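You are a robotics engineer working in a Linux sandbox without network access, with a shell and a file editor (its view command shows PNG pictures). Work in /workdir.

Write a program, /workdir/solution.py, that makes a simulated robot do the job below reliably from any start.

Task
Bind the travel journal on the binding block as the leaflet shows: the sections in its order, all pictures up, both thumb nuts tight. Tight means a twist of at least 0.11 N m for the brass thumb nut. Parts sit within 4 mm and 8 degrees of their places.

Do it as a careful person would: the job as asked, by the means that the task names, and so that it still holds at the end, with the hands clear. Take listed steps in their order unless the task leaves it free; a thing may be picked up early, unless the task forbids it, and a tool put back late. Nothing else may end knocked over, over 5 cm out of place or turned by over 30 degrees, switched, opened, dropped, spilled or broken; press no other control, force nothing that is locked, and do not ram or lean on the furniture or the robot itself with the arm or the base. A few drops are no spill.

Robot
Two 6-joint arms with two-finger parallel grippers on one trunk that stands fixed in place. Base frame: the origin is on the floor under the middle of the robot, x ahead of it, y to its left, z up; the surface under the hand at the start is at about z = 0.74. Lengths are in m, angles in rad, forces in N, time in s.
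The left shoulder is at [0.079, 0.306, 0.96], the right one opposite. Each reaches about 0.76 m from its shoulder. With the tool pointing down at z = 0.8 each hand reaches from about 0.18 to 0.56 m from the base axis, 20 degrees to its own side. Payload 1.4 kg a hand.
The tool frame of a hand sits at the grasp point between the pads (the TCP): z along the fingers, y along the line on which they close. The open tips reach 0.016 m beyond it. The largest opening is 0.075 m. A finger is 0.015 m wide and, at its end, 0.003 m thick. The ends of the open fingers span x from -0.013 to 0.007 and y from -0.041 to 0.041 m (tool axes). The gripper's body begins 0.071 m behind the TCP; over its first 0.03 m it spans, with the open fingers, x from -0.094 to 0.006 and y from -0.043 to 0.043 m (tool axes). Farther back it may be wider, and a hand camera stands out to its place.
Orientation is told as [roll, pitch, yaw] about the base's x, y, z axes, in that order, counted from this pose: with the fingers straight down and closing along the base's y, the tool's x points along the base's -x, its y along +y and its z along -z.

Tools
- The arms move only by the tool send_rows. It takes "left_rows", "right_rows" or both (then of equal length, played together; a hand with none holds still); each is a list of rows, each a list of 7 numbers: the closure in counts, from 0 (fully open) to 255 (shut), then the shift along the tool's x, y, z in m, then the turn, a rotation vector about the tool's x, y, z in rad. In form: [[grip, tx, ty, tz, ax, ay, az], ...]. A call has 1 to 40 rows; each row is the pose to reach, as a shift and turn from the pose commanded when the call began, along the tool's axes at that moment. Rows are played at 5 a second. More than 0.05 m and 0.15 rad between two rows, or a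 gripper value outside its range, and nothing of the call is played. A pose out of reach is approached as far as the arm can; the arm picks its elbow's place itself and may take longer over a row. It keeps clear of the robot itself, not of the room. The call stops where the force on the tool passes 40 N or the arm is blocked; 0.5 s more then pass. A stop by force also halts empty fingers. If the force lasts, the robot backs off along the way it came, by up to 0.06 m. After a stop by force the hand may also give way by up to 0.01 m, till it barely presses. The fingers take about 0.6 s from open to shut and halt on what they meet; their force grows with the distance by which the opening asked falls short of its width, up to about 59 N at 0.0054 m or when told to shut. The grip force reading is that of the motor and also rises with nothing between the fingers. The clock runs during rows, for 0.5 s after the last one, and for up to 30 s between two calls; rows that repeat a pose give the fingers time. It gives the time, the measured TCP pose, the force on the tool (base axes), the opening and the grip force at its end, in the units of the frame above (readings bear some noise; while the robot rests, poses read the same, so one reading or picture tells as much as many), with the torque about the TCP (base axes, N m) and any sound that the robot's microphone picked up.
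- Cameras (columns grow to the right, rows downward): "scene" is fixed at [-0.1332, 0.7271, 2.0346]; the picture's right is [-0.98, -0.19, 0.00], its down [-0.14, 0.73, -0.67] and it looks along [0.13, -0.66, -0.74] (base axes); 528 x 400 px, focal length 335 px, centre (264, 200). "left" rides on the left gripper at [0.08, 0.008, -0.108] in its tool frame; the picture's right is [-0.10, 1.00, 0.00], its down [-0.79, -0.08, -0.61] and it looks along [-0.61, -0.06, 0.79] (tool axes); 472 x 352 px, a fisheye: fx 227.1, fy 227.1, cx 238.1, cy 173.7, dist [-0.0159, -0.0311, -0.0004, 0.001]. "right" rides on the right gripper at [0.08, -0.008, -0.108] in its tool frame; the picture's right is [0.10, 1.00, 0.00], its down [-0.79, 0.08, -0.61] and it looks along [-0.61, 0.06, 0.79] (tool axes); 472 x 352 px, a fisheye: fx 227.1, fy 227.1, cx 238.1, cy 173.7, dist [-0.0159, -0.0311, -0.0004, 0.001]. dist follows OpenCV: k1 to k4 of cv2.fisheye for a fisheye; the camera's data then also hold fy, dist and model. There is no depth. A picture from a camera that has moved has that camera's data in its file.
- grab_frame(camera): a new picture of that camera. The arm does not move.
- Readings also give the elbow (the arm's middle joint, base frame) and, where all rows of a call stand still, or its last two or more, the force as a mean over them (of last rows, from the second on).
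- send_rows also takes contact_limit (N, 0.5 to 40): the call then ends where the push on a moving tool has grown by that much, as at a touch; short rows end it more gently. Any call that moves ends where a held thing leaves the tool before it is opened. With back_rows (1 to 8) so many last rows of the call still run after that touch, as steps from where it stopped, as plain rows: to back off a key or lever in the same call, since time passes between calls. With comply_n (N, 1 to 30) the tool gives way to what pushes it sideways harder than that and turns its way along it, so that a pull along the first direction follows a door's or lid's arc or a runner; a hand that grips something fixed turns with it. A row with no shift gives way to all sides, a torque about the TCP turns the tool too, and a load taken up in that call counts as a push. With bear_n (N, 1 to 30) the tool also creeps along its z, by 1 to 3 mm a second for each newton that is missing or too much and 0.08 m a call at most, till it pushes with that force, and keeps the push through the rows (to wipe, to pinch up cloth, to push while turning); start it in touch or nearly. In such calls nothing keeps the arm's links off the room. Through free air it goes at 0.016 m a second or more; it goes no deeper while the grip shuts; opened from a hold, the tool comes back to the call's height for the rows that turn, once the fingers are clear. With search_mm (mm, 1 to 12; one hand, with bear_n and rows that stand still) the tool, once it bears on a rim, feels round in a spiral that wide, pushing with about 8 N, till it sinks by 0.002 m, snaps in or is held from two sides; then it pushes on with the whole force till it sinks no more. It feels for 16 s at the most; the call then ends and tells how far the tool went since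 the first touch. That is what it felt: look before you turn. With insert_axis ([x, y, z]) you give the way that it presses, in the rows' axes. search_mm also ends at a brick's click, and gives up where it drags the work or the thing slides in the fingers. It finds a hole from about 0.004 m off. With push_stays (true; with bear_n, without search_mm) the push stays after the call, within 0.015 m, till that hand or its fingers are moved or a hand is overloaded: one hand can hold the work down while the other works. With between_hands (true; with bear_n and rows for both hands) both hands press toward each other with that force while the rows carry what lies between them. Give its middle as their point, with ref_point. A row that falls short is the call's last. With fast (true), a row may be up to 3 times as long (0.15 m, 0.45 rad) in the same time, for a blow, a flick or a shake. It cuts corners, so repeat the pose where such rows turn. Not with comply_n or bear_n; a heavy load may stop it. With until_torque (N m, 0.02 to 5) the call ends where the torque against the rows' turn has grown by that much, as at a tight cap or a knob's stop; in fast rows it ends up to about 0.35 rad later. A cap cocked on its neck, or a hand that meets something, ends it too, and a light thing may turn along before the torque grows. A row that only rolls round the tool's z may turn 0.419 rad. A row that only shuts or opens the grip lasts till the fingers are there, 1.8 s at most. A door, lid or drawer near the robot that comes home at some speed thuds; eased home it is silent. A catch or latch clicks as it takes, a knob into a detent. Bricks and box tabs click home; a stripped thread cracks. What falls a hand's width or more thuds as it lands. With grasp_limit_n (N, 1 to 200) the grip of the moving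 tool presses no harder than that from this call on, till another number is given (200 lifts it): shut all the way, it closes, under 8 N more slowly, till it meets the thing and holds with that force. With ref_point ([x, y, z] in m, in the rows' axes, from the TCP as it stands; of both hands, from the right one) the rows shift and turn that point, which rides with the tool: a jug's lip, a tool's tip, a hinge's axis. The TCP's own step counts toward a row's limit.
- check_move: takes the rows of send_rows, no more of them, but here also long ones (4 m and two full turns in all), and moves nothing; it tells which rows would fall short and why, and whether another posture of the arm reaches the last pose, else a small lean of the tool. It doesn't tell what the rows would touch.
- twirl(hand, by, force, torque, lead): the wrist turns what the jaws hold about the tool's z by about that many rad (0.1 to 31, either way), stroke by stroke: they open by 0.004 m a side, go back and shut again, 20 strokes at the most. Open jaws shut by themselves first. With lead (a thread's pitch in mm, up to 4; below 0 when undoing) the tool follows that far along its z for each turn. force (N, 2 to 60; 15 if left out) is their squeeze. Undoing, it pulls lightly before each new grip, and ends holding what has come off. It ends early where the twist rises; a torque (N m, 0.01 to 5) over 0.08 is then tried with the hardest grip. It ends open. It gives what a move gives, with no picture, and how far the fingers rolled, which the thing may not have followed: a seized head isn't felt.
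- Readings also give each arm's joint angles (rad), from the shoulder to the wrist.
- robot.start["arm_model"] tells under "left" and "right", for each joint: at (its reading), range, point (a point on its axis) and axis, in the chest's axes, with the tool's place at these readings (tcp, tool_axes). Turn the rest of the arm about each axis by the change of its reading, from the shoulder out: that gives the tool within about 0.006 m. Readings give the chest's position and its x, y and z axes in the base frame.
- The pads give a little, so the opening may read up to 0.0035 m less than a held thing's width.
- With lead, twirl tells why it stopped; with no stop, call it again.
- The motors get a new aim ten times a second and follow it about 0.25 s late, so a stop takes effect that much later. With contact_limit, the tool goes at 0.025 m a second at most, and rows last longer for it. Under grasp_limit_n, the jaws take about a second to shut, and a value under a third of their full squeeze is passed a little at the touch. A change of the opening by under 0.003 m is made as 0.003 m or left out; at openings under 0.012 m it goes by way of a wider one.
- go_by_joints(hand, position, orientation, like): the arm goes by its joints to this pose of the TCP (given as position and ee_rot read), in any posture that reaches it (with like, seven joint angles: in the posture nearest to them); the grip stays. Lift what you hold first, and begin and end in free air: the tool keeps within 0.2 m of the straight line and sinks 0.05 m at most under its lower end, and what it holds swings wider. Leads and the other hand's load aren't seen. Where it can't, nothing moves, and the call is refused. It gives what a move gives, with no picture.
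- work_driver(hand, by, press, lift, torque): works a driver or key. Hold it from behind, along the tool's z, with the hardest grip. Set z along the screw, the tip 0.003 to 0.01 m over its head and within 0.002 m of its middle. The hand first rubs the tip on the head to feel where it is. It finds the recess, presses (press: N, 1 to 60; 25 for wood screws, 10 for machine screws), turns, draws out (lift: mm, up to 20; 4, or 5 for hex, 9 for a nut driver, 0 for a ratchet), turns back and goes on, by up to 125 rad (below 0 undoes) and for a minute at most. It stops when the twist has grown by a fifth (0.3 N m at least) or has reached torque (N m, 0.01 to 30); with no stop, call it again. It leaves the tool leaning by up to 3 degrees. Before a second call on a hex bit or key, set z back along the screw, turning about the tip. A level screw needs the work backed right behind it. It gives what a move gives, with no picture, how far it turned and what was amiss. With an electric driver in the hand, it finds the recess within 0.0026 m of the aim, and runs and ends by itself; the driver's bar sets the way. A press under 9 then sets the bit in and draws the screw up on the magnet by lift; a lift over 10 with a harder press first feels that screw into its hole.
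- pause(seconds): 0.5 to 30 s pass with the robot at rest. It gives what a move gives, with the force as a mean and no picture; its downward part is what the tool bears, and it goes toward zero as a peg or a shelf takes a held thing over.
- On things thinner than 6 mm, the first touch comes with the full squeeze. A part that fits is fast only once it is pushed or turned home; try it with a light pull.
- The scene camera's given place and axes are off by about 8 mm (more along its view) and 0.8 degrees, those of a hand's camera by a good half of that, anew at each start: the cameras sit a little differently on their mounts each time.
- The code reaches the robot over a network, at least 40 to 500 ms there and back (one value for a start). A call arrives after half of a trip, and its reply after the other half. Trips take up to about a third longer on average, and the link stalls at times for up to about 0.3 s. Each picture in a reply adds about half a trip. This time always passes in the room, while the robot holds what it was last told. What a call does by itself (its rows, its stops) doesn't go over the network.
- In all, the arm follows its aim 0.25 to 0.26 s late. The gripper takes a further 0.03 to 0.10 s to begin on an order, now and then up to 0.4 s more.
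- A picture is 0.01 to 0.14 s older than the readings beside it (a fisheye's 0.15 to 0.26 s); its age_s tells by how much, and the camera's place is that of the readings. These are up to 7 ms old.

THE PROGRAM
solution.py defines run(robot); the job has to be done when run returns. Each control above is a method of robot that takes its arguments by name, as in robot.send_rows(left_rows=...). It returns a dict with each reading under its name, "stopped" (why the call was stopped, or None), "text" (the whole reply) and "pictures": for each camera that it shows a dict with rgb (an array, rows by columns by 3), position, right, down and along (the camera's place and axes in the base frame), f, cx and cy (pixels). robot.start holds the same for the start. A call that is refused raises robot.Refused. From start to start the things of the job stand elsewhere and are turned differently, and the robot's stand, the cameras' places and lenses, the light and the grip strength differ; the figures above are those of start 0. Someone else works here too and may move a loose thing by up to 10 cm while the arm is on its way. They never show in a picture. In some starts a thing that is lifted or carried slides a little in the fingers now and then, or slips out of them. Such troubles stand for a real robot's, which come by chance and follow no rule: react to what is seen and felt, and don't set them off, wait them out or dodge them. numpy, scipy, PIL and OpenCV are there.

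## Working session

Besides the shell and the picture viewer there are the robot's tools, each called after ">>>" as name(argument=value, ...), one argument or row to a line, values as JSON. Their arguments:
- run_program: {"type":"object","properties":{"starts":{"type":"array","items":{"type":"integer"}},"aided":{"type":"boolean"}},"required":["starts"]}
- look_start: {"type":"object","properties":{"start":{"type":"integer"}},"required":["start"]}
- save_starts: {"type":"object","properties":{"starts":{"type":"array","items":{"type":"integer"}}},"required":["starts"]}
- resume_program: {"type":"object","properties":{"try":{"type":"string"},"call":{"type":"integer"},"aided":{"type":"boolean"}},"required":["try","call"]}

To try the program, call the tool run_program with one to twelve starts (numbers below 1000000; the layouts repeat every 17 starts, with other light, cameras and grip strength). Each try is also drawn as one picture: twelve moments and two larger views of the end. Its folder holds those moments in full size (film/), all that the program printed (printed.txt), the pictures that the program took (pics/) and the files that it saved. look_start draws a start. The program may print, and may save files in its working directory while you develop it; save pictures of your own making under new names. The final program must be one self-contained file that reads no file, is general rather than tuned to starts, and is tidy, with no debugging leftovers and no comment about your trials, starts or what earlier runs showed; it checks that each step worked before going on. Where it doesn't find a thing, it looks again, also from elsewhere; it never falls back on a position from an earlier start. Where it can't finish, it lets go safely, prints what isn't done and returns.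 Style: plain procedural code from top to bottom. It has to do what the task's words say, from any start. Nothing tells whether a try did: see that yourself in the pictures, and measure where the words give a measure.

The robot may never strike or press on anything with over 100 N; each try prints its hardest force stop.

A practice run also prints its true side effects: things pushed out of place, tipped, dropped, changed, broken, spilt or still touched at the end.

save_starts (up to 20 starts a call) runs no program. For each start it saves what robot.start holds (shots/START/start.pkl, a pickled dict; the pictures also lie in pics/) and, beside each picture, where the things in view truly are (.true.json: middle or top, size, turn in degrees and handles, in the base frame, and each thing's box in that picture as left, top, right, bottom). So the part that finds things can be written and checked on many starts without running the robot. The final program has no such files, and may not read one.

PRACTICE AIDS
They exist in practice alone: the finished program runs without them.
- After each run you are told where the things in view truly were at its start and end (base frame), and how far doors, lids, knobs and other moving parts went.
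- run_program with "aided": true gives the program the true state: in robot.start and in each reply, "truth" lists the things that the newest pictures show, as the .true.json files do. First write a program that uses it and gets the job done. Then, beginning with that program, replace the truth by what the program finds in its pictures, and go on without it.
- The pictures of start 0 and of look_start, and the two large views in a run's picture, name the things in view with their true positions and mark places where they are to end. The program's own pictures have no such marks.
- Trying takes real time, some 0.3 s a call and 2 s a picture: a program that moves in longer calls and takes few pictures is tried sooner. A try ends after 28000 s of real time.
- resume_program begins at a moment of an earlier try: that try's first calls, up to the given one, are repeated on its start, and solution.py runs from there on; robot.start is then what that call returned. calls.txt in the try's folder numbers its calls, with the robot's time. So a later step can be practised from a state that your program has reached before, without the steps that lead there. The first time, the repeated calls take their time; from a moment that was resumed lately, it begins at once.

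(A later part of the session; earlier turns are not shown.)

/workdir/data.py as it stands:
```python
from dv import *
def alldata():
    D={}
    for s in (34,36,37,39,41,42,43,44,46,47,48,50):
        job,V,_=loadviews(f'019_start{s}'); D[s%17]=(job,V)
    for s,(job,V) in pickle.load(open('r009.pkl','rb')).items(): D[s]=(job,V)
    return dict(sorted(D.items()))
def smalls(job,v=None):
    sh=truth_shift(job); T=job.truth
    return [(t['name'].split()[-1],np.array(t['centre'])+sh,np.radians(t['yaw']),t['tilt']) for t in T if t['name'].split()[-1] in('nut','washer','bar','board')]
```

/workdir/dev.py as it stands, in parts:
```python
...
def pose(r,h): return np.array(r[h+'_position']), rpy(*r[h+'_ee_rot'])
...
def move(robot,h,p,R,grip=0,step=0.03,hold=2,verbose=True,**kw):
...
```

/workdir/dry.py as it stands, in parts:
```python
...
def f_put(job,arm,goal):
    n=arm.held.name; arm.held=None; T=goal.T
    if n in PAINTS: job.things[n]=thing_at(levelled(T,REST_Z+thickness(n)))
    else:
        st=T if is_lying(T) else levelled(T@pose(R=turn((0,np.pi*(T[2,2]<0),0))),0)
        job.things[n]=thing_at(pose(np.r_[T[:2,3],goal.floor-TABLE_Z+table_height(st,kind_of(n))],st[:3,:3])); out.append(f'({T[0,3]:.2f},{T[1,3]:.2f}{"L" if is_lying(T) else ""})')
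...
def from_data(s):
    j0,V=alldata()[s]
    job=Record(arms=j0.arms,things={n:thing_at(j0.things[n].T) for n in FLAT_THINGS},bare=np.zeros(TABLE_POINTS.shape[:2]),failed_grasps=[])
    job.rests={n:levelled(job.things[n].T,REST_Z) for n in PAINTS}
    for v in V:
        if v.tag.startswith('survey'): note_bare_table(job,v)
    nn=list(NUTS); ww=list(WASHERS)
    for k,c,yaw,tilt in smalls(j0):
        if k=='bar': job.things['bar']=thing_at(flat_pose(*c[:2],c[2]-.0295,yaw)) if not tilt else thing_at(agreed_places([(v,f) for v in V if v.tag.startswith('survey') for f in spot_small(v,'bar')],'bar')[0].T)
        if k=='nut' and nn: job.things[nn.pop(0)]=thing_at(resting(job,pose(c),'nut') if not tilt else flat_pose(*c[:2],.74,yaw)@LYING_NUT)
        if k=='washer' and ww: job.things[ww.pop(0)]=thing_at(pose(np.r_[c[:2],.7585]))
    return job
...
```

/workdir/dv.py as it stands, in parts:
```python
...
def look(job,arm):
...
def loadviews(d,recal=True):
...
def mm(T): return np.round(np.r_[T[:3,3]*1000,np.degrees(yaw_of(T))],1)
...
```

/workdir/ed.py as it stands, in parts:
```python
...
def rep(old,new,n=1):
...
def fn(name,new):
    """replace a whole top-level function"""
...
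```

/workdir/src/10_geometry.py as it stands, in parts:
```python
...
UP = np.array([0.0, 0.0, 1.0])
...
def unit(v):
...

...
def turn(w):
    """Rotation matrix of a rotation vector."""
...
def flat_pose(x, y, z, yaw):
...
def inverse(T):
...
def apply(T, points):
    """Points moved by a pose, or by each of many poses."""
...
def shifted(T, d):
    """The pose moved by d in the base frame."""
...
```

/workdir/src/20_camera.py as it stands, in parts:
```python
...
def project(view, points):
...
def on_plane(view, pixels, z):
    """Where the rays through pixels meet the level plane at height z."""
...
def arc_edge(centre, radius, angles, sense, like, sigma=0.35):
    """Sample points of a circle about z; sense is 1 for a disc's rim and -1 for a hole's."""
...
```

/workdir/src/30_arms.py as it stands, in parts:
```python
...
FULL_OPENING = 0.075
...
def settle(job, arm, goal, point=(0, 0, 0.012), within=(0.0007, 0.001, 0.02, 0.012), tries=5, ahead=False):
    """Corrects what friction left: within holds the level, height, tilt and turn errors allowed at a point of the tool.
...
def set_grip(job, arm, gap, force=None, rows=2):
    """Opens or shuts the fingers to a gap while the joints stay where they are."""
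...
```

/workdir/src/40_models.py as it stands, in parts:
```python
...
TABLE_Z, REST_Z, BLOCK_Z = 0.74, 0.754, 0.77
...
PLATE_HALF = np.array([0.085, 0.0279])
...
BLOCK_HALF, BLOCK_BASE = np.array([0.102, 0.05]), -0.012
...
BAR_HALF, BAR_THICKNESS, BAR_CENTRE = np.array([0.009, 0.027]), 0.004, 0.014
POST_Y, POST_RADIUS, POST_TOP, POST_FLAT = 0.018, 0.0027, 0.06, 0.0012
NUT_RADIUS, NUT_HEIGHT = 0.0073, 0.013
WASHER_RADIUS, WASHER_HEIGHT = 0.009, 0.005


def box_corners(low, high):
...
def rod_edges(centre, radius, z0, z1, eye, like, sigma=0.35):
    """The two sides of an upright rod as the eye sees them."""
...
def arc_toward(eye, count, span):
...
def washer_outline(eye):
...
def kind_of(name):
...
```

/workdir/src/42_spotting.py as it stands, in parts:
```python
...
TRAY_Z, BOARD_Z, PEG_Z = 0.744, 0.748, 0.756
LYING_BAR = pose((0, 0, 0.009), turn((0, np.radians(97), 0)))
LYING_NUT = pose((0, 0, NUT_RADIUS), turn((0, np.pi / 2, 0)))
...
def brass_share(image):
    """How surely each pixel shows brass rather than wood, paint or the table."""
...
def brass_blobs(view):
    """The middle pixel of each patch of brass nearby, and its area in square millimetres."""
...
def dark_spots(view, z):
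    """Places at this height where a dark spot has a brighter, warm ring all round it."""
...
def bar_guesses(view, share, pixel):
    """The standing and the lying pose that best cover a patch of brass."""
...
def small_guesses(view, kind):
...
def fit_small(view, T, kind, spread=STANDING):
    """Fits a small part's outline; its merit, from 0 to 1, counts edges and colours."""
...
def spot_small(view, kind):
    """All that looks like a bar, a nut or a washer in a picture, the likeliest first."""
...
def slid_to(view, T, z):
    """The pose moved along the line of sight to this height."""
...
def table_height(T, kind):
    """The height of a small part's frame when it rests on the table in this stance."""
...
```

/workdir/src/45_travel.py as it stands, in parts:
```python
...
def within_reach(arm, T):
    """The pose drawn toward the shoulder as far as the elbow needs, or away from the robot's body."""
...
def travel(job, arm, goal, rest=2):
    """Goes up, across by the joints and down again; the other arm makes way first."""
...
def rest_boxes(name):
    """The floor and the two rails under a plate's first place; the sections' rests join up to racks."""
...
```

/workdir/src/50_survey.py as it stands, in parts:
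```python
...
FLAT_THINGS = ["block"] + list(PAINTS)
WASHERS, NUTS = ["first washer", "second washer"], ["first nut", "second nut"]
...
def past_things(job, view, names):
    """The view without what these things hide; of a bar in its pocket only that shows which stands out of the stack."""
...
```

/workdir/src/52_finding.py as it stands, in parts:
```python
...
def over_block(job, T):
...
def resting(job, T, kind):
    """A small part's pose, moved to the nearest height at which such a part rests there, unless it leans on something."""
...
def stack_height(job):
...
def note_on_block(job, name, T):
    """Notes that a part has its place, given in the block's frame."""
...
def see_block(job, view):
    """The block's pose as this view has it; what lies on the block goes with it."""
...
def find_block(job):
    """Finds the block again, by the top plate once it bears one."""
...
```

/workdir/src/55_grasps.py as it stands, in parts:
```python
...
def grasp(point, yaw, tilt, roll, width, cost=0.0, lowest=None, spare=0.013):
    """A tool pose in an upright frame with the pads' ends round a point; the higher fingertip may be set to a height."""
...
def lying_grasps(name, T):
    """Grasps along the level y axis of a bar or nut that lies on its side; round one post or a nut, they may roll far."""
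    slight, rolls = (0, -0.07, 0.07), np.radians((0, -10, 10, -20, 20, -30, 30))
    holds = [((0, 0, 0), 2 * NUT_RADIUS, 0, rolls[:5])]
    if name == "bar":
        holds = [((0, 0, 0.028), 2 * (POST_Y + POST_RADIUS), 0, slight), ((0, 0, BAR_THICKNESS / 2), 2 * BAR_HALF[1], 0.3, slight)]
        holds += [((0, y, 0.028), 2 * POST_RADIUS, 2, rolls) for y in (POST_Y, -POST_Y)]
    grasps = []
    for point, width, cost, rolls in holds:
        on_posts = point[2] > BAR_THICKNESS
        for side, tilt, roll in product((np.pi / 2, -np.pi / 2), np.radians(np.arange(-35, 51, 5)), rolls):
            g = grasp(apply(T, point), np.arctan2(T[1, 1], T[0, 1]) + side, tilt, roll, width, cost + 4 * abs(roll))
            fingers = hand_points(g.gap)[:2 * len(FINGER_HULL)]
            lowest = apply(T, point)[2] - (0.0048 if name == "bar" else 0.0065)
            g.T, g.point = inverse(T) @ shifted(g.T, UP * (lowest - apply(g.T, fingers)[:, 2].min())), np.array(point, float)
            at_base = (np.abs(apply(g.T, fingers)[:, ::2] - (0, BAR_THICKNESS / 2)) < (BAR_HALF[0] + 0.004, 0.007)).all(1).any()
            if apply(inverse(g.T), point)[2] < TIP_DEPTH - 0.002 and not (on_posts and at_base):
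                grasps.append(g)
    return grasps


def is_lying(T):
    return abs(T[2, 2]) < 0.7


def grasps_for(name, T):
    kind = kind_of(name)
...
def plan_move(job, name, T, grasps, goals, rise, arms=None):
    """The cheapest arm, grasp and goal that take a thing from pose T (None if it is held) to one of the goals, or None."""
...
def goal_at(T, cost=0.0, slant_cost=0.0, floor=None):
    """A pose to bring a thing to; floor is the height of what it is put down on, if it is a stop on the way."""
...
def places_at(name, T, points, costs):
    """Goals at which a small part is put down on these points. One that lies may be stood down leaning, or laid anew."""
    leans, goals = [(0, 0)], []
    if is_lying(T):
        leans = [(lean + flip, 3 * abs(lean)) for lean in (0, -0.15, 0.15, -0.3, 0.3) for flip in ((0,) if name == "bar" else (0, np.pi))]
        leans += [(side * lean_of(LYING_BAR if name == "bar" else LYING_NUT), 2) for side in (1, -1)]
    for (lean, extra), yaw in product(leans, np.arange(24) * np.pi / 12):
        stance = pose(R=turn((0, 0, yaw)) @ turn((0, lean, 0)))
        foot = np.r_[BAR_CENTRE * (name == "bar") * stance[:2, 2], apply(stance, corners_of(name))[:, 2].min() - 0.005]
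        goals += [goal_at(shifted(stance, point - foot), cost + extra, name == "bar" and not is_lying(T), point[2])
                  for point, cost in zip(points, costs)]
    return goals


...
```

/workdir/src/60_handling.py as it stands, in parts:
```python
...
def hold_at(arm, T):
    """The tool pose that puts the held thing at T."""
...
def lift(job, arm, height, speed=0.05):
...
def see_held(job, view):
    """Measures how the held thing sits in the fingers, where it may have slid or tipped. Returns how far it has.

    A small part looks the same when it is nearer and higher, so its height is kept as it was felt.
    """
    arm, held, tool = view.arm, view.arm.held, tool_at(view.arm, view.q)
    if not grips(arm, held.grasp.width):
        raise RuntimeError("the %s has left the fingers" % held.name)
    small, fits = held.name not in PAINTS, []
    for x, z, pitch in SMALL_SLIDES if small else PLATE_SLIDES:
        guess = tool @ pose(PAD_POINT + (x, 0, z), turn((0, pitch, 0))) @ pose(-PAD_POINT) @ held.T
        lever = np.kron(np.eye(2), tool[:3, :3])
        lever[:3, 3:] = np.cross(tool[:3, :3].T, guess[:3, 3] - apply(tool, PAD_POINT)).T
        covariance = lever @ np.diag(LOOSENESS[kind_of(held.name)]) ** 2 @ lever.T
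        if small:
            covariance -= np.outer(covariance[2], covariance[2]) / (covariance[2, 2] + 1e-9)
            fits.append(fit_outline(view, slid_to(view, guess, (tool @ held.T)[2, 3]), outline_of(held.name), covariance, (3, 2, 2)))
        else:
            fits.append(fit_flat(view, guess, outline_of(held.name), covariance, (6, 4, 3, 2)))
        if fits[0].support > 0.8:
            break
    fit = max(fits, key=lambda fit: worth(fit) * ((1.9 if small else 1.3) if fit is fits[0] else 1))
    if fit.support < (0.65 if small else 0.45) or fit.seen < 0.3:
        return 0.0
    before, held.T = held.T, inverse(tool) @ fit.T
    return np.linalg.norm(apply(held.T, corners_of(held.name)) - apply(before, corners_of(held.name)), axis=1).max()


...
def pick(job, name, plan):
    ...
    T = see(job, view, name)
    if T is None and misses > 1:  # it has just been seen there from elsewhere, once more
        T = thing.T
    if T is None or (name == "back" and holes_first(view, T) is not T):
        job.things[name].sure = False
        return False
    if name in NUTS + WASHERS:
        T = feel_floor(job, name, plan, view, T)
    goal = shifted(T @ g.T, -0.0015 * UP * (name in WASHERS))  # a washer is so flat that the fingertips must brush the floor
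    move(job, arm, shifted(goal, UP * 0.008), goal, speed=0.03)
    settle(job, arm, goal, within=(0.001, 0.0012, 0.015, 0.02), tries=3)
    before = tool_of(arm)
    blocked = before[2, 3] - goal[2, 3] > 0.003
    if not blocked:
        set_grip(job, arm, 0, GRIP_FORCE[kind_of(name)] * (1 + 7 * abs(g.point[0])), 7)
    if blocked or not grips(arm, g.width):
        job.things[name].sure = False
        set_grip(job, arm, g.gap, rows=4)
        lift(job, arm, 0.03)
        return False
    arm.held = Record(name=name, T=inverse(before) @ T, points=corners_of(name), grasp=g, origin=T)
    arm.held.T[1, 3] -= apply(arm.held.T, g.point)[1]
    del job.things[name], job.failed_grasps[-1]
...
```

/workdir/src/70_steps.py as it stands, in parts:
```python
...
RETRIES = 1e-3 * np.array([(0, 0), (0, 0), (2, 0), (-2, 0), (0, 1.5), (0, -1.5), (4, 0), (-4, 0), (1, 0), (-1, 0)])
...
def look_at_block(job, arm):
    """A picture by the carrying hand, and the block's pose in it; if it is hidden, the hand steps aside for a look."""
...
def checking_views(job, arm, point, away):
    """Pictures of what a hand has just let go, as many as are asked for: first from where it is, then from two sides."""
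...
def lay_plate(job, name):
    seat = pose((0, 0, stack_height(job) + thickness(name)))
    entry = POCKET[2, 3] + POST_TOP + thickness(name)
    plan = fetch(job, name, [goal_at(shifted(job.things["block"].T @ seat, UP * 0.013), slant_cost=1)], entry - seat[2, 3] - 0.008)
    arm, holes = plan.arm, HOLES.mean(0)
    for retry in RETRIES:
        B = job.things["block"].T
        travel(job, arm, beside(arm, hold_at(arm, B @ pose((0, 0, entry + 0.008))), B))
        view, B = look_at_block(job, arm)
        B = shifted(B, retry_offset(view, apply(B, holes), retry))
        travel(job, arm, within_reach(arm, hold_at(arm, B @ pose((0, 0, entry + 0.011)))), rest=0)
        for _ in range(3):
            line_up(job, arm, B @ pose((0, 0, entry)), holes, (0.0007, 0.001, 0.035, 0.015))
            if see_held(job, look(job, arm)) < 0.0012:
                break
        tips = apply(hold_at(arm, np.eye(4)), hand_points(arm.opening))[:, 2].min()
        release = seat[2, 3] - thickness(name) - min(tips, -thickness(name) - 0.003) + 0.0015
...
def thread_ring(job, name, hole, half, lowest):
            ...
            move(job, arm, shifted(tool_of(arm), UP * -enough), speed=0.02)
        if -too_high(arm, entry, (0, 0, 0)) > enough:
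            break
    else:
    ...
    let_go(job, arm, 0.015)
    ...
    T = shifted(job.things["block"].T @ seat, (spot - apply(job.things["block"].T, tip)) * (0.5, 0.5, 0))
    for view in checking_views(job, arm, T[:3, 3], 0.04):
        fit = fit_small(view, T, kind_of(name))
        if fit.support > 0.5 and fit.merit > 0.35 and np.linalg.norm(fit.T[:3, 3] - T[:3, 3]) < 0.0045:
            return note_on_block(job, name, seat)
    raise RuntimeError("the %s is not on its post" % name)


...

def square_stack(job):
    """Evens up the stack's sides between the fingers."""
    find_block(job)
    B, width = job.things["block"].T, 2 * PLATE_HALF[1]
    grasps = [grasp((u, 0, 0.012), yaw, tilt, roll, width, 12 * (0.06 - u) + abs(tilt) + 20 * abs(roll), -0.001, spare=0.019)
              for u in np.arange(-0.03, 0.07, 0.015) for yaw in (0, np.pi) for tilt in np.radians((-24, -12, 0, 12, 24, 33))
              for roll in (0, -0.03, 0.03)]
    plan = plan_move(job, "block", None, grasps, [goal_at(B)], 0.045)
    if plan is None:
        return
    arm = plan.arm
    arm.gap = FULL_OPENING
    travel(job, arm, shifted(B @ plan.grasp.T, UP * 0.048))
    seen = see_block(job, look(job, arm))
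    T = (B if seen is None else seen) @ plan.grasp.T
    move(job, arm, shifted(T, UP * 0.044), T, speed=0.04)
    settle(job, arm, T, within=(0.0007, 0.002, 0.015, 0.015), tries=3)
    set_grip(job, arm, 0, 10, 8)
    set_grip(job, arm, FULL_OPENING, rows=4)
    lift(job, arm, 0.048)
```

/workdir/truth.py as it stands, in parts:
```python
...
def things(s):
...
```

View /workdir/v/a.png

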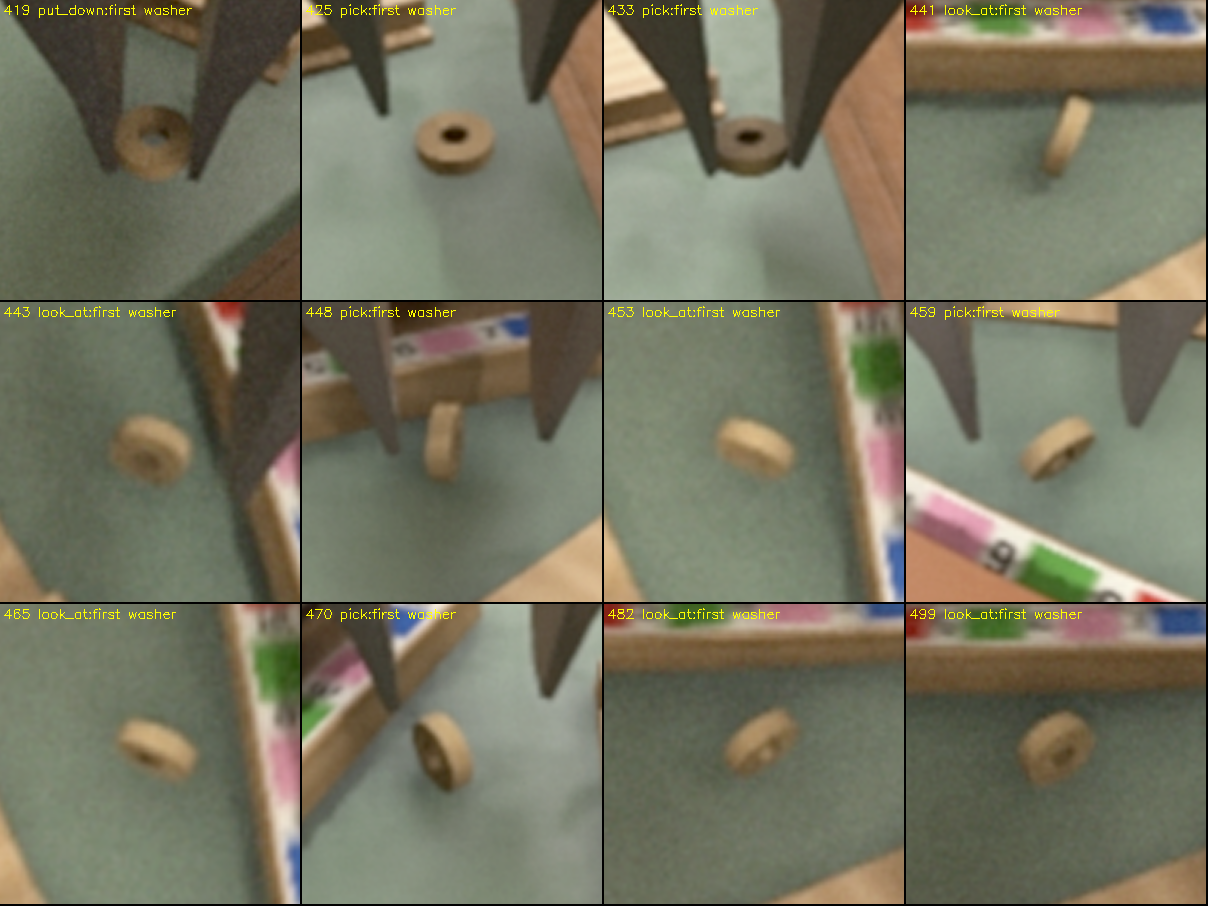

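```bash
cd /workdir && sed -n 135,205p src/40_models.py; sed -n 1,112p src/42_spotting.py; grep -n "resting(" src/*.py
```

```text
def behind_base(eye, point):
    crossing = point + (eye - point) * (point[2] - BAR_THICKNESS / 2) / (point[2] - eye[2])
    return (np.abs(crossing[:2]) < BAR_HALF).all()


def bar_outline(eye):
    edges = [edge for edge in post_edges(eye, 0.012) if eye[2] > 0 or not behind_base(eye, edge.points.mean(0))]
    face, back = (BAR_THICKNESS, 0) if eye[2] > 0 else (0, BAR_THICKNESS)
    for edge in box_edges(-BAR_HALF[0], BAR_HALF[0], -BAR_HALF[1], BAR_HALF[1], face, 1, like_shiny, trim=0.0025):
        steep = (eye - edge.points[0]) @ edge.outward[0] / abs(eye[2])
        if steep > 0:
            edge.points[:, 2] = back if steep > 1.2 else 0.7 * face + 0.3 * back
            edge.sigma = 0.35 + min(steep, 0.6)
        edges.append(edge)
    return edges


def nut_outline(eye):
    end = np.copysign(NUT_HEIGHT / 2, eye[2])
    edges = rod_edges(np.zeros(3), NUT_RADIUS, -0.005, 0.005, eye, like_brass, 0.5)
    edges.append(arc_edge((0, 0, end), NUT_RADIUS, arc_toward(-eye, 13, 1.35), 1, like_brass))
    edges.append(arc_edge((0, 0, -end), NUT_RADIUS, arc_toward(eye, 9, 1.35), 1, like_brass, 0.7))
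    if abs(unit(eye)[2]) > 0.5:
        edges.append(arc_edge((0, 0, end), 0.0028, np.arange(10) * np.pi / 5, -1, like_brighter))
    return edges


def washer_outline(eye):
    top = (0, 0, WASHER_HEIGHT / 2)
    return [arc_edge(top, WASHER_RADIUS, arc_toward(-eye, 24, 3.01), 1, like_any),
            arc_edge(top, 0.0034, arc_toward(-eye, 9, 1.9), -1, like_brighter)]


def kind_of(name):
    return "plate" if name in PAINTS else name.split()[-1]


def outline_of(name):
    if name in PAINTS:
        return plate_outline(name)
    return {"block": block_outline(True), "bar": bar_outline, "nut": nut_outline, "washer": washer_outline}[kind_of(name)]


def boxes_of(name):
    """Boxes, each as its lowest and highest corner, that hold a thing."""
    if name in PAINTS:
        return [(np.r_[-PLATE_HALF, -thickness(name)], np.r_[PLATE_HALF, 0])]
    if name == "block":
        return [(np.r_[-BLOCK_HALF, TABLE_Z - BLOCK_Z], np.r_[BLOCK_HALF, BLOCK_BASE]),
                ((-0.09, -0.034, BLOCK_BASE), (-0.057, 0.034, 0)), ((-0.057, -0.022, BLOCK_BASE), (0.087, 0.022, 0))]
    if name == "bar":
        return [(np.r_[-BAR_HALF, 0], np.r_[BAR_HALF, BAR_THICKNESS])] + [
            ((-POST_RADIUS, y - POST_RADIUS, 0), (POST_RADIUS, y + POST_RADIUS, POST_TOP)) for y in (POST_Y, -POST_Y)]
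    half = np.array((NUT_RADIUS, NUT_RADIUS, NUT_HEIGHT / 2) if kind_of(name) == "nut" else
                    (WASHER_RADIUS, WASHER_RADIUS, WASHER_HEIGHT / 2))
    return [(-half, half)]


def corners_of(name):
    return np.vstack([box_corners(*box) for box in boxes_of(name)])


def paint_misses(colour):
    """How unlike each paint a colour is, allowing for more or less light and for sheen."""
    gains, sheens = [a.reshape(-1, 1) for a in np.meshgrid(np.geomspace(0.55, 1.7, 40), np.arange(-30, 61, 5))]
    odd = (np.log(gains[:, 0]) / 0.2) ** 2 + (sheens[:, 0] / 15) ** 2
    return {name: ((((np.clip(gains * paint + sheens, 0, 255) - colour) / (4 + 0.025 * colour)) ** 2).sum(1) + odd).min()
            for name, paint in PAINTS.items()}


def colour_at(view, points):


# ---------------------------------------------------------------- spotting the small parts

TRAY_Z, BOARD_Z, PEG_Z = 0.744, 0.748, 0.756
LYING_BAR = pose((0, 0, 0.009), turn((0, np.radians(97), 0)))
LYING_NUT = pose((0, 0, NUT_RADIUS), turn((0, np.pi / 2, 0)))
BAR_INSIDE = np.vstack([patch(-0.005, 0.005, -0.022, 0.022, 0.01) + (0, 0, 0.003),
                        [(0, y, z) for y in (POST_Y, -POST_Y) for z in np.linspace(0.014, 0.054, 6)]])
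BAR_OUTSIDE = np.vstack([border(-0.015, 0.015, -0.033, 0.033, 0.015), [(0, y, 0.068) for y in (POST_Y, -POST_Y)],
                         [(0, y, z) for y in (-0.028, 0, 0.028) for z in (0.03, 0.05)]])
STANDING = np.array([0.004, 0.004, 0.002, 0.005, 0.005, 0.08])


def step_up(x):
    return np.clip(0.5 + x, 0, 1)


def brass_share(image):
    """How surely each pixel shows brass rather than wood, paint or the table."""
    red = image[..., 0] + 0.02
    green, depth = image[..., 1] / red, (1.25 * image[..., 1] - image[..., 2]) / red
    return (step_up((depth - 0.545) / 0.06) * step_up((0.95 - green) / 0.08) * step_up((green - 0.585) / 0.05)
            * step_up((red - 0.4) / 0.2)).astype(np.float32)


def ring(radius, z, count=10):
    angles = np.arange(count) * 2 * np.pi / count
    return np.stack([radius * np.cos(angles), radius * np.sin(angles), np.full(count, z)], 1)


def brass_blobs(view):
    """The middle pixel of each patch of brass nearby, and its area in square millimetres."""
    share = cv2.GaussianBlur(brass_share(view.image), (0, 0), 1.0) * view.clear
    _, _, stats, middles = cv2.connectedComponentsWithStats((share > 0.4).astype(np.uint8))
    away = np.linalg.norm(on_plane(view, middles[1:], BOARD_Z) - view.T[:3, 3], axis=1)
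    areas = stats[1:, cv2.CC_STAT_AREA] * (1000 * away / view.lens.f) ** 2
    return share, [(pixel, area) for pixel, area, d in zip(middles[1:], areas, away) if d < 0.42 and 25 < area < 3000]


def dark_spots(view, z):
    """Places at this height where a dark spot has a brighter, warm ring all round it."""
    plan = from_above(view, z, 0.001, farthest=0.36)
    grey = cv2.GaussianBlur(plan.image.sum(-1), (0, 0), 1.0)
    steps = np.round(ring(5.5, 0, 8)[:, :2]).astype(int)
    around = np.sort([np.roll(grey * plan.clear, step, (0, 1)) for step in steps], 0)
    warm = cv2.blur(plan.image[..., 0] - plan.image[..., 2], (11, 11)) > 0.2
    depth = (around[1] - cv2.blur(grey, (3, 3))) / (around[4] + 0.3) * warm * (around[0] > 0) * plan.clear
    peaks = np.argwhere((depth > 0.04) & (depth == cv2.dilate(depth, np.ones((9, 9), np.uint8))))
    return [plan.points[i, j] for i, j in sorted(peaks.tolist(), key=lambda at: -depth[at[0], at[1]])[:12]]


def bar_guesses(view, share, pixel):
    """The standing and the lying pose that best cover a patch of brass."""
    guesses = []
    places = on_plane(view, pixel, TABLE_Z + 0.01) + patch(-0.035, 0.035, -0.035, 0.035, 0.0035) - 0.01 * UP
    for stance, span in ((np.eye(4), np.pi), (LYING_BAR, 2 * np.pi)):
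        best = []
        for yaw in np.arange(0, span, np.pi / 15):
            T = flat_pose(0, 0, 0, yaw) @ stance
            inside, outside = (sample(share, project(view, places[:, None] + apply(T, points))).mean(1)
                               for points in (BAR_INSIDE, BAR_OUTSIDE))
            score = inside - 0.6 * outside
            best.append((score.max(), shifted(T, places[score.argmax()])))
        score, T = max(best, key=lambda b: b[0])
        guesses += [T] if score > 0.25 else []
    return guesses


def small_guesses(view, kind):
    if kind == "washer":
        return [pose(p - UP * WASHER_HEIGHT / 2) for p in dark_spots(view, PEG_Z + WASHER_HEIGHT)]
    share, blobs = brass_blobs(view)
    if kind == "bar":
        return [T for pixel, area in blobs if area > 120 for T in bar_guesses(view, share, pixel)]
    middles = [on_plane(view, pixel, TABLE_Z + 0.007) for pixel, area in blobs if area < 500]
    return ([pose(p) for p in middles] + [pose(p - UP * NUT_HEIGHT / 2) for p in dark_spots(view, TABLE_Z + NUT_HEIGHT)]
            + [flat_pose(p[0], p[1], TABLE_Z, yaw) @ LYING_NUT for p in middles for yaw in np.arange(4) * np.pi / 4])


def material_fit(view, T, kind):
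    """How well the colours on and round a small part at this pose suit it, from 0 to 1."""
    def shown(points):
        pixels = project(view, apply(T, points))
        return sample(view.image, pixels)[sample(view.clear, pixels) > 0.99]

    eye = apply(inverse(T), view.T[:3, 3])
    if kind == "bar":
        inside, outside = shown(BAR_INSIDE), shown(BAR_OUTSIDE)
    else:
        half, radius = (NUT_HEIGHT / 2, NUT_RADIUS) if kind == "nut" else (WASHER_HEIGHT / 2, WASHER_RADIUS)
        side = ring(radius, 0, 24)
        inside = shown(np.vstack([ring(0.69 * radius, np.copysign(half, eye[2]))]
                                 + [side[unit(side) @ unit(eye * (1, 1, 0)) > 0.6]] * (kind == "nut")))
        outside = shown(ring(2 * radius, 0))
    if len(inside) < 4 or len(outside) < 4:
        return 0.0
    if kind == "washer":
        red, green, blue = np.median(inside, 0)
        tan = step_up((green / red - 0.69) / 0.06) * step_up((0.73 - blue / red) / 0.1)
        return tan * (1 - brass_share(inside).mean())
    glare = 0.7 * (inside[:, 1] * GREY > 215)
    return float(np.clip(1.5 * (np.maximum(brass_share(inside), glare).mean() - brass_share(outside).mean()), 0, 1))


def fit_small(view, T, kind, spread=STANDING):
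    """Fits a small part's outline; its merit, from 0 to 1, counts edges and colours."""
    lying = abs(T[2, 2]) < 0.7
    spread = np.r_[spread[:5], 0.3] if lying and kind == "nut" else spread
    scale = view.lens.f / np.linalg.norm(T[:3, 3] - view.T[:3, 3])
    fit = fit_outline(view, T, outline_of(kind), spread, (max(0.004 * scale, 3), max(0.0025 * scale, 2.5), 2, 2))
    fit.merit = fit.support * material_fit(view, fit.T, kind) * min(fit.seen / 0.8, 1) if fit.count else 0.0
src/52_finding.py:73:def resting(job, T, kind):
src/52_finding.py:98:    guesses = [T] + [slid_to(view, fit.T, resting(job, fit.T, "bar")[2, 3]) for view, fit in sightings]
src/52_finding.py:118:            thing.T = resting(job, place.T if agreed else fit.T, kind)
src/52_finding.py:121:                    thing.T = resting(job, sized_bar(job, sightings[-2:], thing.T), kind)
```

```bash
cd /workdir && for f in runs/03[35]_start*/trace.txt; do echo -n "${f:9:8} "; awk '/put_washer|put_nut/{on=1} /square/{on=0} on&&/^ *[0-9]+ +[0-9]+  fit_small/{printf "%s/%s ", substr($6,2),substr($8,2)} on&&/checkpoint/{printf "| "}' $f; echo; done; sed -n 175,215p runs/035_start51/trace.txt | grep -v fit_outl | cut -c1-160
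```

```text
start12/ 
start13/ 0.73/0.64 | 0.79/0.65 | 0.87/0.87 | 0.95/0.95 | 
start15/ 0.91/0.82 | 0.91/0.82 | 0.92/0.92 | 0.84/0.84 | 
start4/t 
start5/t 0.79/0.63 | 0.76/0.61 | 0.76/0.76 | 0.82/0.82 | 
start7/t 0.76/0.68 | 0.82/0.57 | 0.86/0.86 | 0.74/0.74 | 
start8/t 0.94/0.84 | 0.79/0.69 | 0.79/0.79 | 0.84/0.84 | 
start9/t 
start51/ | | 
start52/ 0.79/0.70 | 0.85/0.81 | 0.74/0.74 | 0.79/0.79 | 
start53/ 0.82/0.71 | 0.85/0.71 | 0.82/0.82 0.84/0.81 | 0.84/0.84 | 
start54/ 0.94/0.88 | 0.88/0.79 | 0.74/0.74 | 0.87/0.87 | 
start55/ 0.88/0.84 | 0.85/0.76 | 0.74/0.74 | 0.82/0.82 | 
start57/ 0.88/0.88 | 0.97/0.97 | 0.84/0.84 | 0.61/0.61 | 
start61/ 0.79/0.67 | 0.76/0.61 | 0.82/0.82 | 0.87/0.87 | 
start62/ 0.82/0.68 | 0.33/0.00 0.42/0.00 0.24/0.00 0.36/0.28 0.67/0.53 | 0.82/0.82 | 0.82/0.76 | 
start65/ 0.85/0.83 | 0.70/0.56 | 0.84/0.84 | 0.74/0.74 | 
start67/ 0.85/0.55 | 0.73/0.60 | 0.87/0.87 | 0.79/0.79 | 
 188    467   settle  -> 0.5233
 190    475   inspect_plate teal
 195    488    inspect_plate -> True
 195    488  plan_move  -> None
 195    488  plan_move  -> None
 195    488  plan_slide  -> c[0. 0. 0.] d[-984.8 -173.7   -0. ] l0.150
 195    488  slide teal [0. 0. 0.] [-984.8 -173.7   -0. ] 0.15
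 195    488   slide blue [0. 0. 0.] [-984.8 -173.7   -0. ] 0.04696
 195    488    slide green [0. 0. 0.] [-984.8 -173.7   -0. ] 0.05761
 195    488     plan_hook  -> L <503.3 187.1 769.6 y100.0 l0.0> <493.5 185.4 769.6 y100.0 l0.0>
 198    497     settle  -> 0.9647
 200    501     inspect_plate green
 202    506      inspect_plate -> True
 202    506    plan_hook  -> L <571.8 193.9 769.2 y100.0 l15.0> <562.4 192.3 769.2 y100.0 l15.0>
 206    517    settle  -> 0.9177
 208    521    inspect_plate blue
 211    527     inspect_plate -> True
 211    527   plan_hook  -> L <743.3 226.3 765.5 y-80.0 l48.0> <622.9 205.1 765.5 y-80.0 l48.0>
 215    539   settle  -> 3.827
 217    547   inspect_plate teal
 221    558    inspect_plate -> True
 221    558  !! lay_plate: there is no way to take the teal
 221    558 free_hands 
 223    561 lay_plate teal
 223    561  plan_move  -> None
 223    561  plan_move  -> None
 223    561  plan_slide  -> c[0. 0. 0.] d[-984.2 -176.8   -0. ] l0.150
 223    561  slide teal [0. 0. 0.] [-984.2 -176.8   -0. ] 0.15
 223    561   slide blue [0. 0. 0.] [-984.2 -176.8   -0. ] 0.04246
 223    561    slide green [0. 0. 0.] [-984.2 -176.8   -0. ] 0.0547
 223    561   plan_hook  -> L <741.1 226.6 765.5 y-79.8 l48.0> <622.9 205.4 765.5 y-79.8 l48.0>
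 226    571   settle  -> 0.5115
 228    578   inspect_plate teal
```

```bash
cd /workdir && grep -n "brass_blobs" src/*.py | cut -c1-150; sed -n '/^def small_places/,/^$/p' src/50_survey.py; sed -n '/^def survey(/,$p' src/50_survey.py; sed -n '/^def arc_edge/,/^$/p;/^def line_edge/,/^$/p;/^def like_any/,/^$/p;/^def like_brighter/,/^$/p' src/20_camera.py; cat > t63.py <<'E'
from dv import *
job,V,log=loadviews('035_start51',False)
for v in V:
    if 441<=v.n<=503:
        p=np.array([0.4515,-0.049,0.750]) if v.n<476 else np.array([0.4485,-0.051,0.750]); c=np.round(project(v,p)).astype(int)
        if not (10<c[0]<460 and 10<c[1]<340): continue
        w=v.image[c[1]-4:c[1]+5:2,c[0]-4:c[0]+5:2].reshape(-1,3); r=w[:,0]+.02
        print(v.n,np.percentile(w[:,0],(10,50,90)),np.percentile(w[:,1]/r,(10,50,90)),np.percentile(w[:,2]/r,(10,50,90)),brass_share(w).mean().round(2))
E
python t63.py
```

```text
src/42_spotting.py:32:def brass_blobs(view):
src/42_spotting.py:73:    share, blobs = brass_blobs(view)
src/42_spotting.py:159:             for view in views for pixel, area in brass_blobs(view)[1] if area > 200]
def small_places(job, views, kind, hidden):
    """Where the views show parts of this kind, apart from the hidden things."""
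    views = [past_things(job, view, hidden) for view in views]
    return agreed_places([(view, fit) for view in views for fit in spot_small(view, kind)], kind)

def survey(job):
    """Calibrates the arms and finds the things."""
    for arm in job.arms.values():
        pin_command(job, arm)
    for arm in job.arms.values():
        learn_mount(job, arm)
    views = []
    for offset in ((0, 0, 0), (0.05, -0.04, 0.02), (-0.03, 0.05, -0.01)):
        views += survey_views(job, offset)
        if len(job.things) < 5:
            calibrate_roughly(job, views)
        place_flat_things(job, views)
        missing = [name for name in FLAT_THINGS if name not in job.things]
        if not missing:
            break
    if missing:
        raise RuntimeError("not found: " + ", ".join(missing))
    job.rests = {name: levelled(job.things[name].T, REST_Z) for name in PAINTS}
    for view in views:
        note_bare_table(job, placed(view))
    for kind, names in (("bar", ["bar"]), ("nut", NUTS), ("washer", WASHERS)):
        for name, place in zip(names, small_places(job, views, kind, list(job.things))):
            job.things[name] = thing_at(place.T, sure=False)
    job.order = read_order(job, views + [look_at(job, job.things["block"].T[:3, 3], 0.08)])


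def new_job(robot):
    return Record(robot=robot, arms={hand: new_arm(hand, robot.start) for hand in HANDS}, sightings=[],
                  errors=np.zeros(30), things={}, rests={}, bare=np.zeros(TABLE_POINTS.shape[:2]), failed_grasps=[])
def line_edge(a, b, outward, like, spacing=0.004, sigma=0.35):
    """Sample points of a straight edge; like() rates the colour expected on its inner side."""
    a, b = np.array(a, float), np.array(b, float)
    count = max(2, int(round(np.linalg.norm(b - a) / spacing)))
    points = a + ((np.arange(count) + 0.5) / count)[:, None] * (b - a)
    return Record(points=points, tangents=np.tile(unit(b - a), (count, 1)),
                  outward=np.tile(unit(outward), (count, 1)), like=like, sigma=sigma)

def arc_edge(centre, radius, angles, sense, like, sigma=0.35):
    """Sample points of a circle about z; sense is 1 for a disc's rim and -1 for a hole's."""
    radial = np.stack([np.cos(angles), np.sin(angles), np.zeros(len(angles))], 1)
    return Record(points=np.array(centre, float) + radius * radial, tangents=np.cross(UP, radial),
                  outward=sense * radial, like=like, sigma=sigma)

def like_any(values):
    return np.ones(values.shape[:-1], np.float32)

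def like_brighter(values):
    return highest(values.sum(-1))

441 [0.56 0.92 1.56] [0.75 0.81 1.04] [0.45 0.52 0.78] 0.01
443 [0.59 0.85 1.36] [0.71 0.74 0.78] [0.36 0.42 0.49] 0.09
445 [0.71 0.97 1.13] [0.71 0.73 0.76] [0.39 0.44 0.47] 0.06
448 [0.59 0.94 1.14] [0.74 0.76 0.85] [0.44 0.47 0.6 ] 0.0
451 [0.8  1.11 1.35] [0.73 0.75 0.78] [0.41 0.46 0.51] 0.02
453 [0.98 1.35 1.78] [0.74 0.78 0.82] [0.41 0.5  0.54] 0.02
455 [0.72 0.84 1.21] [0.71 0.73 0.75] [0.39 0.42 0.46] 0.02
459 [0.67 1.41 1.69] [0.73 0.79 0.8 ] [0.39 0.52 0.54] 0.07
463 [0.83 1.13 1.31] [0.73 0.76 0.83] [0.44 0.46 0.53] 0.02
465 [0.74 1.15 1.67] [0.71 0.78 0.82] [0.39 0.5  0.55] 0.07
467 [0.64 0.81 1.24] [0.7  0.73 0.75] [0.38 0.42 0.46] 0.11
470 [0.59 1.32 1.6 ] [0.71 0.77 0.8 ] [0.34 0.48 0.53] 0.14
482 [0.74 1.03 1.32] [0.73 0.74 0.77] [0.39 0.45 0.5 ] 0.02
485 [0.38 0.48 1.27] [0.67 0.72 0.81] [0.29 0.4  0.53] 0.15
487 [0.62 0.75 1.18] [0.71 0.75 0.8 ] [0.38 0.42 0.53] 0.13
489 [0.79 0.9  1.72] [0.73 0.77 0.83] [0.39 0.48 0.55] 0.06
492 [0.93 1.05 1.94] [0.75 0.82 0.92] [0.45 0.55 0.69] 0.0
495 [0.76 0.97 1.87] [0.72 0.76 0.83] [0.38 0.44 0.57] 0.04
497 [0.37 0.42 0.97] [0.76 0.81 0.86] [0.46 0.56 0.62] 0.01
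499 [0.54 0.78 1.13] [0.69 0.73 0.75] [0.32 0.39 0.45] 0.18
501 [0.7  1.38 1.79] [0.73 0.8  0.9 ] [0.4  0.5  0.61] 0.09
503 [0.7  0.87 1.63] [0.73 0.76 0.8 ] [0.37 0.44 0.52] 0.15
```

```bash
cd /workdir && cat > e1.py <<'E'
from ed import *
fn('washer_outline','''def washer_outline(eye):
    face, steep = np.copysign(WASHER_HEIGHT / 2, eye[2]) * UP, abs(unit(eye)[2])
    hole = [arc_edge(face, 0.0034, arc_toward(-eye, 9, 1.9), -1, like_brighter)] if steep > 0.3 else []
    if steep > 0.45:
        return hole + [arc_edge(face, WASHER_RADIUS, arc_toward(-eye, 24, 3.01), 1, like_any)]
    return (hole + rod_edges(np.zeros(3), WASHER_RADIUS, -0.0015, 0.0015, eye, like_any)
            + [arc_edge(side * face, WASHER_RADIUS, arc_toward(-side * eye, 11, 1.2), 1, like_any) for side in (1, -1)])
''')
rep('''WASHER_RADIUS, WASHER_HEIGHT = 0.009, 0.005
''','''WASHER_RADIUS, WASHER_HEIGHT = 0.009, 0.005
RING_SIZE = {"nut": (NUT_RADIUS, NUT_HEIGHT / 2), "washer": (WASHER_RADIUS, WASHER_HEIGHT / 2)}
''')
rep('''    half = np.array((NUT_RADIUS, NUT_RADIUS, NUT_HEIGHT / 2) if kind_of(name) == "nut" else
                    (WASHER_RADIUS, WASHER_RADIUS, WASHER_HEIGHT / 2))
''','''    half = np.array(RING_SIZE[kind_of(name)])[[0, 0, 1]]
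''')
rep('''LYING_NUT = pose((0, 0, NUT_RADIUS), turn((0, np.pi / 2, 0)))''','''LYING_RING = pose(R=turn((0, np.pi / 2, 0)))''')
fn('brass_blobs','''def blobs_of(view, material):
    """Where a picture shows a material; the middle pixel of each patch of it nearby, and its area in square millimetres."""
    share = cv2.GaussianBlur(material(view.image), (0, 0), 1.0) * view.clear
    _, _, stats, middles = cv2.connectedComponentsWithStats((share > 0.4).astype(np.uint8))
    away = np.linalg.norm(on_plane(view, middles[1:], BOARD_Z) - view.T[:3, 3], axis=1)
    areas = stats[1:, cv2.CC_STAT_AREA] * (1000 * away / view.lens.f) ** 2
    return share, [(pixel, area) for pixel, area, d in zip(middles[1:], areas, away) if d < 0.42 and 25 < area < 3000]
''')
rep('brass_blobs(view)[1]','blobs_of(view, brass_share)[1]')
rep('''def ring(radius, z, count=10):''','''def leather_share(image):
    """How surely each pixel shows the washers' tan, which bare wood has too."""
    green, blue = (image[..., k] / (image[..., 0] + 0.02) for k in (1, 2))
    return (step_up((green - 0.68) / 0.06) * step_up((0.92 - green) / 0.06) * step_up((0.68 - blue) / 0.1)).astype(np.float32)


def ring(radius, z, count=10):''')
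fn('small_guesses','''def small_guesses(view, kind):
    share, blobs = blobs_of(view, leather_share if kind == "washer" else brass_share)
    if kind == "bar":
        return [T for pixel, area in blobs if area > 120 for T in bar_guesses(view, share, pixel)]
    radius, half = RING_SIZE[kind]
    middles = [on_plane(view, pixel, TABLE_Z + radius) for pixel, area in blobs if 60 * (kind == "washer") < area < 500]
    yaws = np.arange(0, np.pi, np.pi / (8 if kind == "washer" else 4))
    guesses = [pose(p - UP * half) for p in dark_spots(view, (PEG_Z if kind == "washer" else TABLE_Z) + 2 * half)]
    return guesses + [pose(p) for p in middles] + [flat_pose(*p, yaw) @ LYING_RING for p in middles for yaw in yaws]
''')
rep('''        half, radius = (NUT_HEIGHT / 2, NUT_RADIUS) if kind == "nut" else (WASHER_HEIGHT / 2, WASHER_RADIUS)
''','''        radius, half = RING_SIZE[kind]
''')
rep('''> 0.6]] * (kind == "nut")))''','''> 0.6]] * (kind == "nut" or is_lying(T))))''')
rep('''    lying = abs(T[2, 2]) < 0.7
    spread = np.r_[spread[:5], 0.3] if lying and kind == "nut" else spread
''','''    spread = np.r_[spread[:5], 0.3] if is_lying(T) and kind != "bar" else spread
''')
fn('is_lying','')
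rep('''def step_up(x):''','''def is_lying(T):
    return abs(T[2, 2]) < 0.7


def step_up(x):''')
rep('''    lying = abs(T[2, 2]) < 0.7
    return TABLE_Z + {"bar": 0.009 * lying, "nut": NUT_RADIUS if lying else NUT_HEIGHT / 2, "washer": WASHER_HEIGHT / 2}[kind]''',
'''    lying, standing = (LYING_BAR[2, 3], 0) if kind == "bar" else RING_SIZE[kind]
    return TABLE_Z + (lying if is_lying(T) else standing)''')
rep('else LYING_NUT), 2)','else LYING_RING), 2)')
rep('''    """Grasps along the level y axis of a bar or nut that lies on its side; round one post or a nut, they may roll far."""
    slight, rolls = (0, -0.07, 0.07), np.radians((0, -10, 10, -20, 20, -30, 30))
    holds = [((0, 0, 0), 2 * NUT_RADIUS, 0, rolls[:5])]
    if name == "bar":
        holds = [((0, 0, 0.028), 2 * (POST_Y + POST_RADIUS), 0, slight), ((0, 0, BAR_THICKNESS / 2), 2 * BAR_HALF[1], 0.3, slight)]
        holds += [((0, y, 0.028), 2 * POST_RADIUS, 2, rolls) for y in (POST_Y, -POST_Y)]
''','''    """Grasps along the level y axis of a small part that lies on its side; round one post or a ring, they may roll far."""
    slight, rolls = (0, -0.07, 0.07), np.radians((0, -10, 10, -20, 20, -30, 30))
    if name == "bar":
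        holds = [((0, 0, 0.028), 2 * (POST_Y + POST_RADIUS), 0, slight), ((0, 0, BAR_THICKNESS / 2), 2 * BAR_HALF[1], 0.3, slight)]
        holds += [((0, y, 0.028), 2 * POST_RADIUS, 2, rolls) for y in (POST_Y, -POST_Y)]
    else:
        holds = [((0, 0, 0), 2 * RING_SIZE[kind_of(name)][0], 0, rolls[:5])]
''')
rep('''-0.0015 * UP * (name in WASHERS))''','''-0.0015 * UP * (name in WASHERS and not is_lying(T)))''')
# pegs
fn('resting','''def resting(job, T, name):
    """A small part's pose, moved to the nearest height at which such a part rests there, unless it leans on something."""
    if 0.25 < abs(T[2, 2]) < 0.99:
        return T
    floors, reach = (TABLE_Z, BOARD_Z), 0.0045
    if name in WASHERS and not is_lying(T):
        floors, reach = ((TABLE_Z, BOARD_Z, PEG_Z), reach) if name in job.handled else ((TABLE_Z, PEG_Z), 0.008)
    if any((np.abs(apply(inverse(rest), T[:3, 3])[:2]) < rest_boxes(plate)[0][1][:2]).all() for plate, rest in job.rests.items()):
        floors = (TRAY_Z, REST_Z)
    if over_block(job, T):
        floors = (BLOCK_Z + BLOCK_BASE, BLOCK_Z + stack_height(job))
    steps = np.array(floors) - TABLE_Z + table_height(T, kind_of(name)) - T[2, 3]
    step = steps[np.abs(steps).argmin()]
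    return shifted(T, UP * step) if abs(step) < reach else T
''')
rep('resting(job, place.T if agreed else fit.T, kind)','resting(job, place.T if agreed else fit.T, name)')
rep('sightings[-2:], thing.T), kind)','sightings[-2:], thing.T), name)')
rep('failed_grasps=[])','failed_grasps=[], handled=set())')
rep('''    if not blocked:
        set_grip(''','''    job.handled.add(name)
    if not blocked:
        set_grip(''')
# held washer that has tipped; check by the mean of the views
rep('''    if fit.support < (0.65 if small else 0.45) or fit.seen < 0.3:
        return 0.0
''','''    held.seen = fit.support > (0.65 if small else 0.45) and fit.seen > 0.3
    if not held.seen:
        return 0.0
''')
rep('''    for retry in RETRIES:
        travel(job, arm, within_reach(arm, hold_at(arm, pose(spot + 0.008 * away + UP * (half + 0.02), R))))
        view, B = look_at_block(job, arm)
''','''    for misses, retry in enumerate(RETRIES):
        travel(job, arm, within_reach(arm, hold_at(arm, pose(spot + 0.008 * away + UP * (half + 0.02), R))))
        view, B = look_at_block(job, arm)
        if name in WASHERS and misses and not arm.held.seen:
            raise RuntimeError("the %s has tipped in the fingers" % name)
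''')
rep('''    for view in checking_views(job, arm, T[:3, 3], 0.04):
        fit = fit_small(view, T, kind_of(name))
        if fit.support > 0.5 and fit.merit > 0.35 and np.linalg.norm(fit.T[:3, 3] - T[:3, 3]) < 0.0045:
            return note_on_block(job, name, seat)
''','''    merits = []
    for view in checking_views(job, arm, T[:3, 3], 0.04):
        fit = fit_small(view, T, kind_of(name))
        merits.append(fit.merit * (np.linalg.norm(fit.T[:3, 3] - T[:3, 3]) < 0.0045))
        if np.mean(merits) > 0.48:
            return note_on_block(job, name, seat)
''')
fn('square_stack','''def square_stack(job):
    """Evens up the stack's sides between the fingers.

    They go down near the posts, where the plates cannot fan out and get under them, and then along the stack.
    """
    find_block(job)
    B, width = job.things["block"].T, 2 * PLATE_HALF[1]
    grasps = [grasp((-0.035, 0, 0.012), yaw, tilt, roll, width, abs(tilt) + 20 * abs(roll), -0.001, spare=0.019)
              for yaw in (0, np.pi) for tilt in np.radians((-24, -12, 0, 12, 24, 33)) for roll in (0, -0.03, 0.03)]
    goals = [goal_at(B @ pose((way, 0, 0)), 12 * (0.09 - way)) for way in np.arange(0, 0.091, 0.015)]
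    plan = plan_move(job, "front", B, grasps, goals, 0.045)
    if plan is None:
        return
    arm = plan.arm
    arm.gap = FULL_OPENING
    travel(job, arm, within_reach(arm, shifted(B @ plan.grasp.T, UP * 0.046)))
    seen = see_block(job, look(job, arm))
    first, last = ((B if seen is None else seen) @ inverse(B) @ T @ plan.grasp.T for T in (B, plan.goal.T))
    settle(job, arm, shifted(first, UP * 0.046), within=(0.0015, 0.003, 0.03, 0.03), tries=2)
    move(job, arm, first, speed=0.03)
    move(job, arm, last, speed=0.04)
    if settle(job, arm, last, within=(0.0007, 0.002, 0.015, 0.015), tries=3) < 5:
        set_grip(job, arm, 0, 10, 8)
        set_grip(job, arm, FULL_OPENING, rows=4)
    lift(job, arm, 0.048)
''')
E
python e1.py && sed -i 's/flat_pose(\*c\[:2\],.74,yaw)@LYING_NUT/flat_pose(*c[:2],.7473,yaw)@LYING_RING/; s/resting(job,pose(c),.nut.)/pose(c)/' dry.py && cat > t63.py <<'E'
from dv import *
job,V,log=loadviews('035_start51',False)
for v in V:
    if 441<=v.n<=503:
        t0=time.time(); F=spot_small(past_things(job,v,FLAT_THINGS),'washer')
        print(v.n,[(mm(slid_to(v,f.T,table_height(f.T,'washer'))).round(0).tolist(),'L'*bool(is_lying(f.T)),round(float(f.merit),2)) for f in F[:3]],'%.1fs'%(time.time()-t0))
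E
python t63.py
```

```text
Traceback (most recent call last):
  File "/workdir/t63.py", line 5, in <module>
    t0=time.time(); F=spot_small(past_things(job,v,FLAT_THINGS),'washer')
                      ~~~~~~~~~~^^^^^^^^^^^^^^^^^^^^^^^^^^^^^^^^^^^^^^^^^
  File "/workdir/src/42_spotting.py", line 128, in spot_small
    for fit in sorted((fit_small(view, T, kind) for T in small_guesses(view, kind)), key=lambda fit: -fit.merit):
               ~~~~~~^^^^^^^^^^^^^^^^^^^^^^^^^^^^^^^^^^^^^^^^^^^^^^^^^^^^^^^^^^^^^^^^^^^^^^^^^^^^^^^^^^^^^^^^^^^
  File "/workdir/src/42_spotting.py", line 128, in <genexpr>
    for fit in sorted((fit_small(view, T, kind) for T in small_guesses(view, kind)), key=lambda fit: -fit.merit):
                       ~~~~~~~~~^^^^^^^^^^^^^^^
  File "/workdir/src/42_spotting.py", line 121, in fit_small
    fit.merit = fit.support * material_fit(view, fit.T, kind) * min(fit.seen / 0.8, 1) if fit.count else 0.0
                              ~~~~~~~~~~~~^^^^^^^^^^^^^^^^^^^
  File "/workdir/src/42_spotting.py", line 104, in material_fit
    + [side[unit(side) @ unit(eye * (1, 1, 0)) > 0.6]] * (kind == "nut" or is_lying(T))))
      ~~~~~~~~~~~~~~~~~~~~~~~~~~~~~~~~~~~~~~~~~~~~~~~~~^~~~~~~~~~~~~~~~~~~~~~~~~~~~~~~~
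TypeError: can't multiply sequence by non-int of type 'numpy.bool'
```

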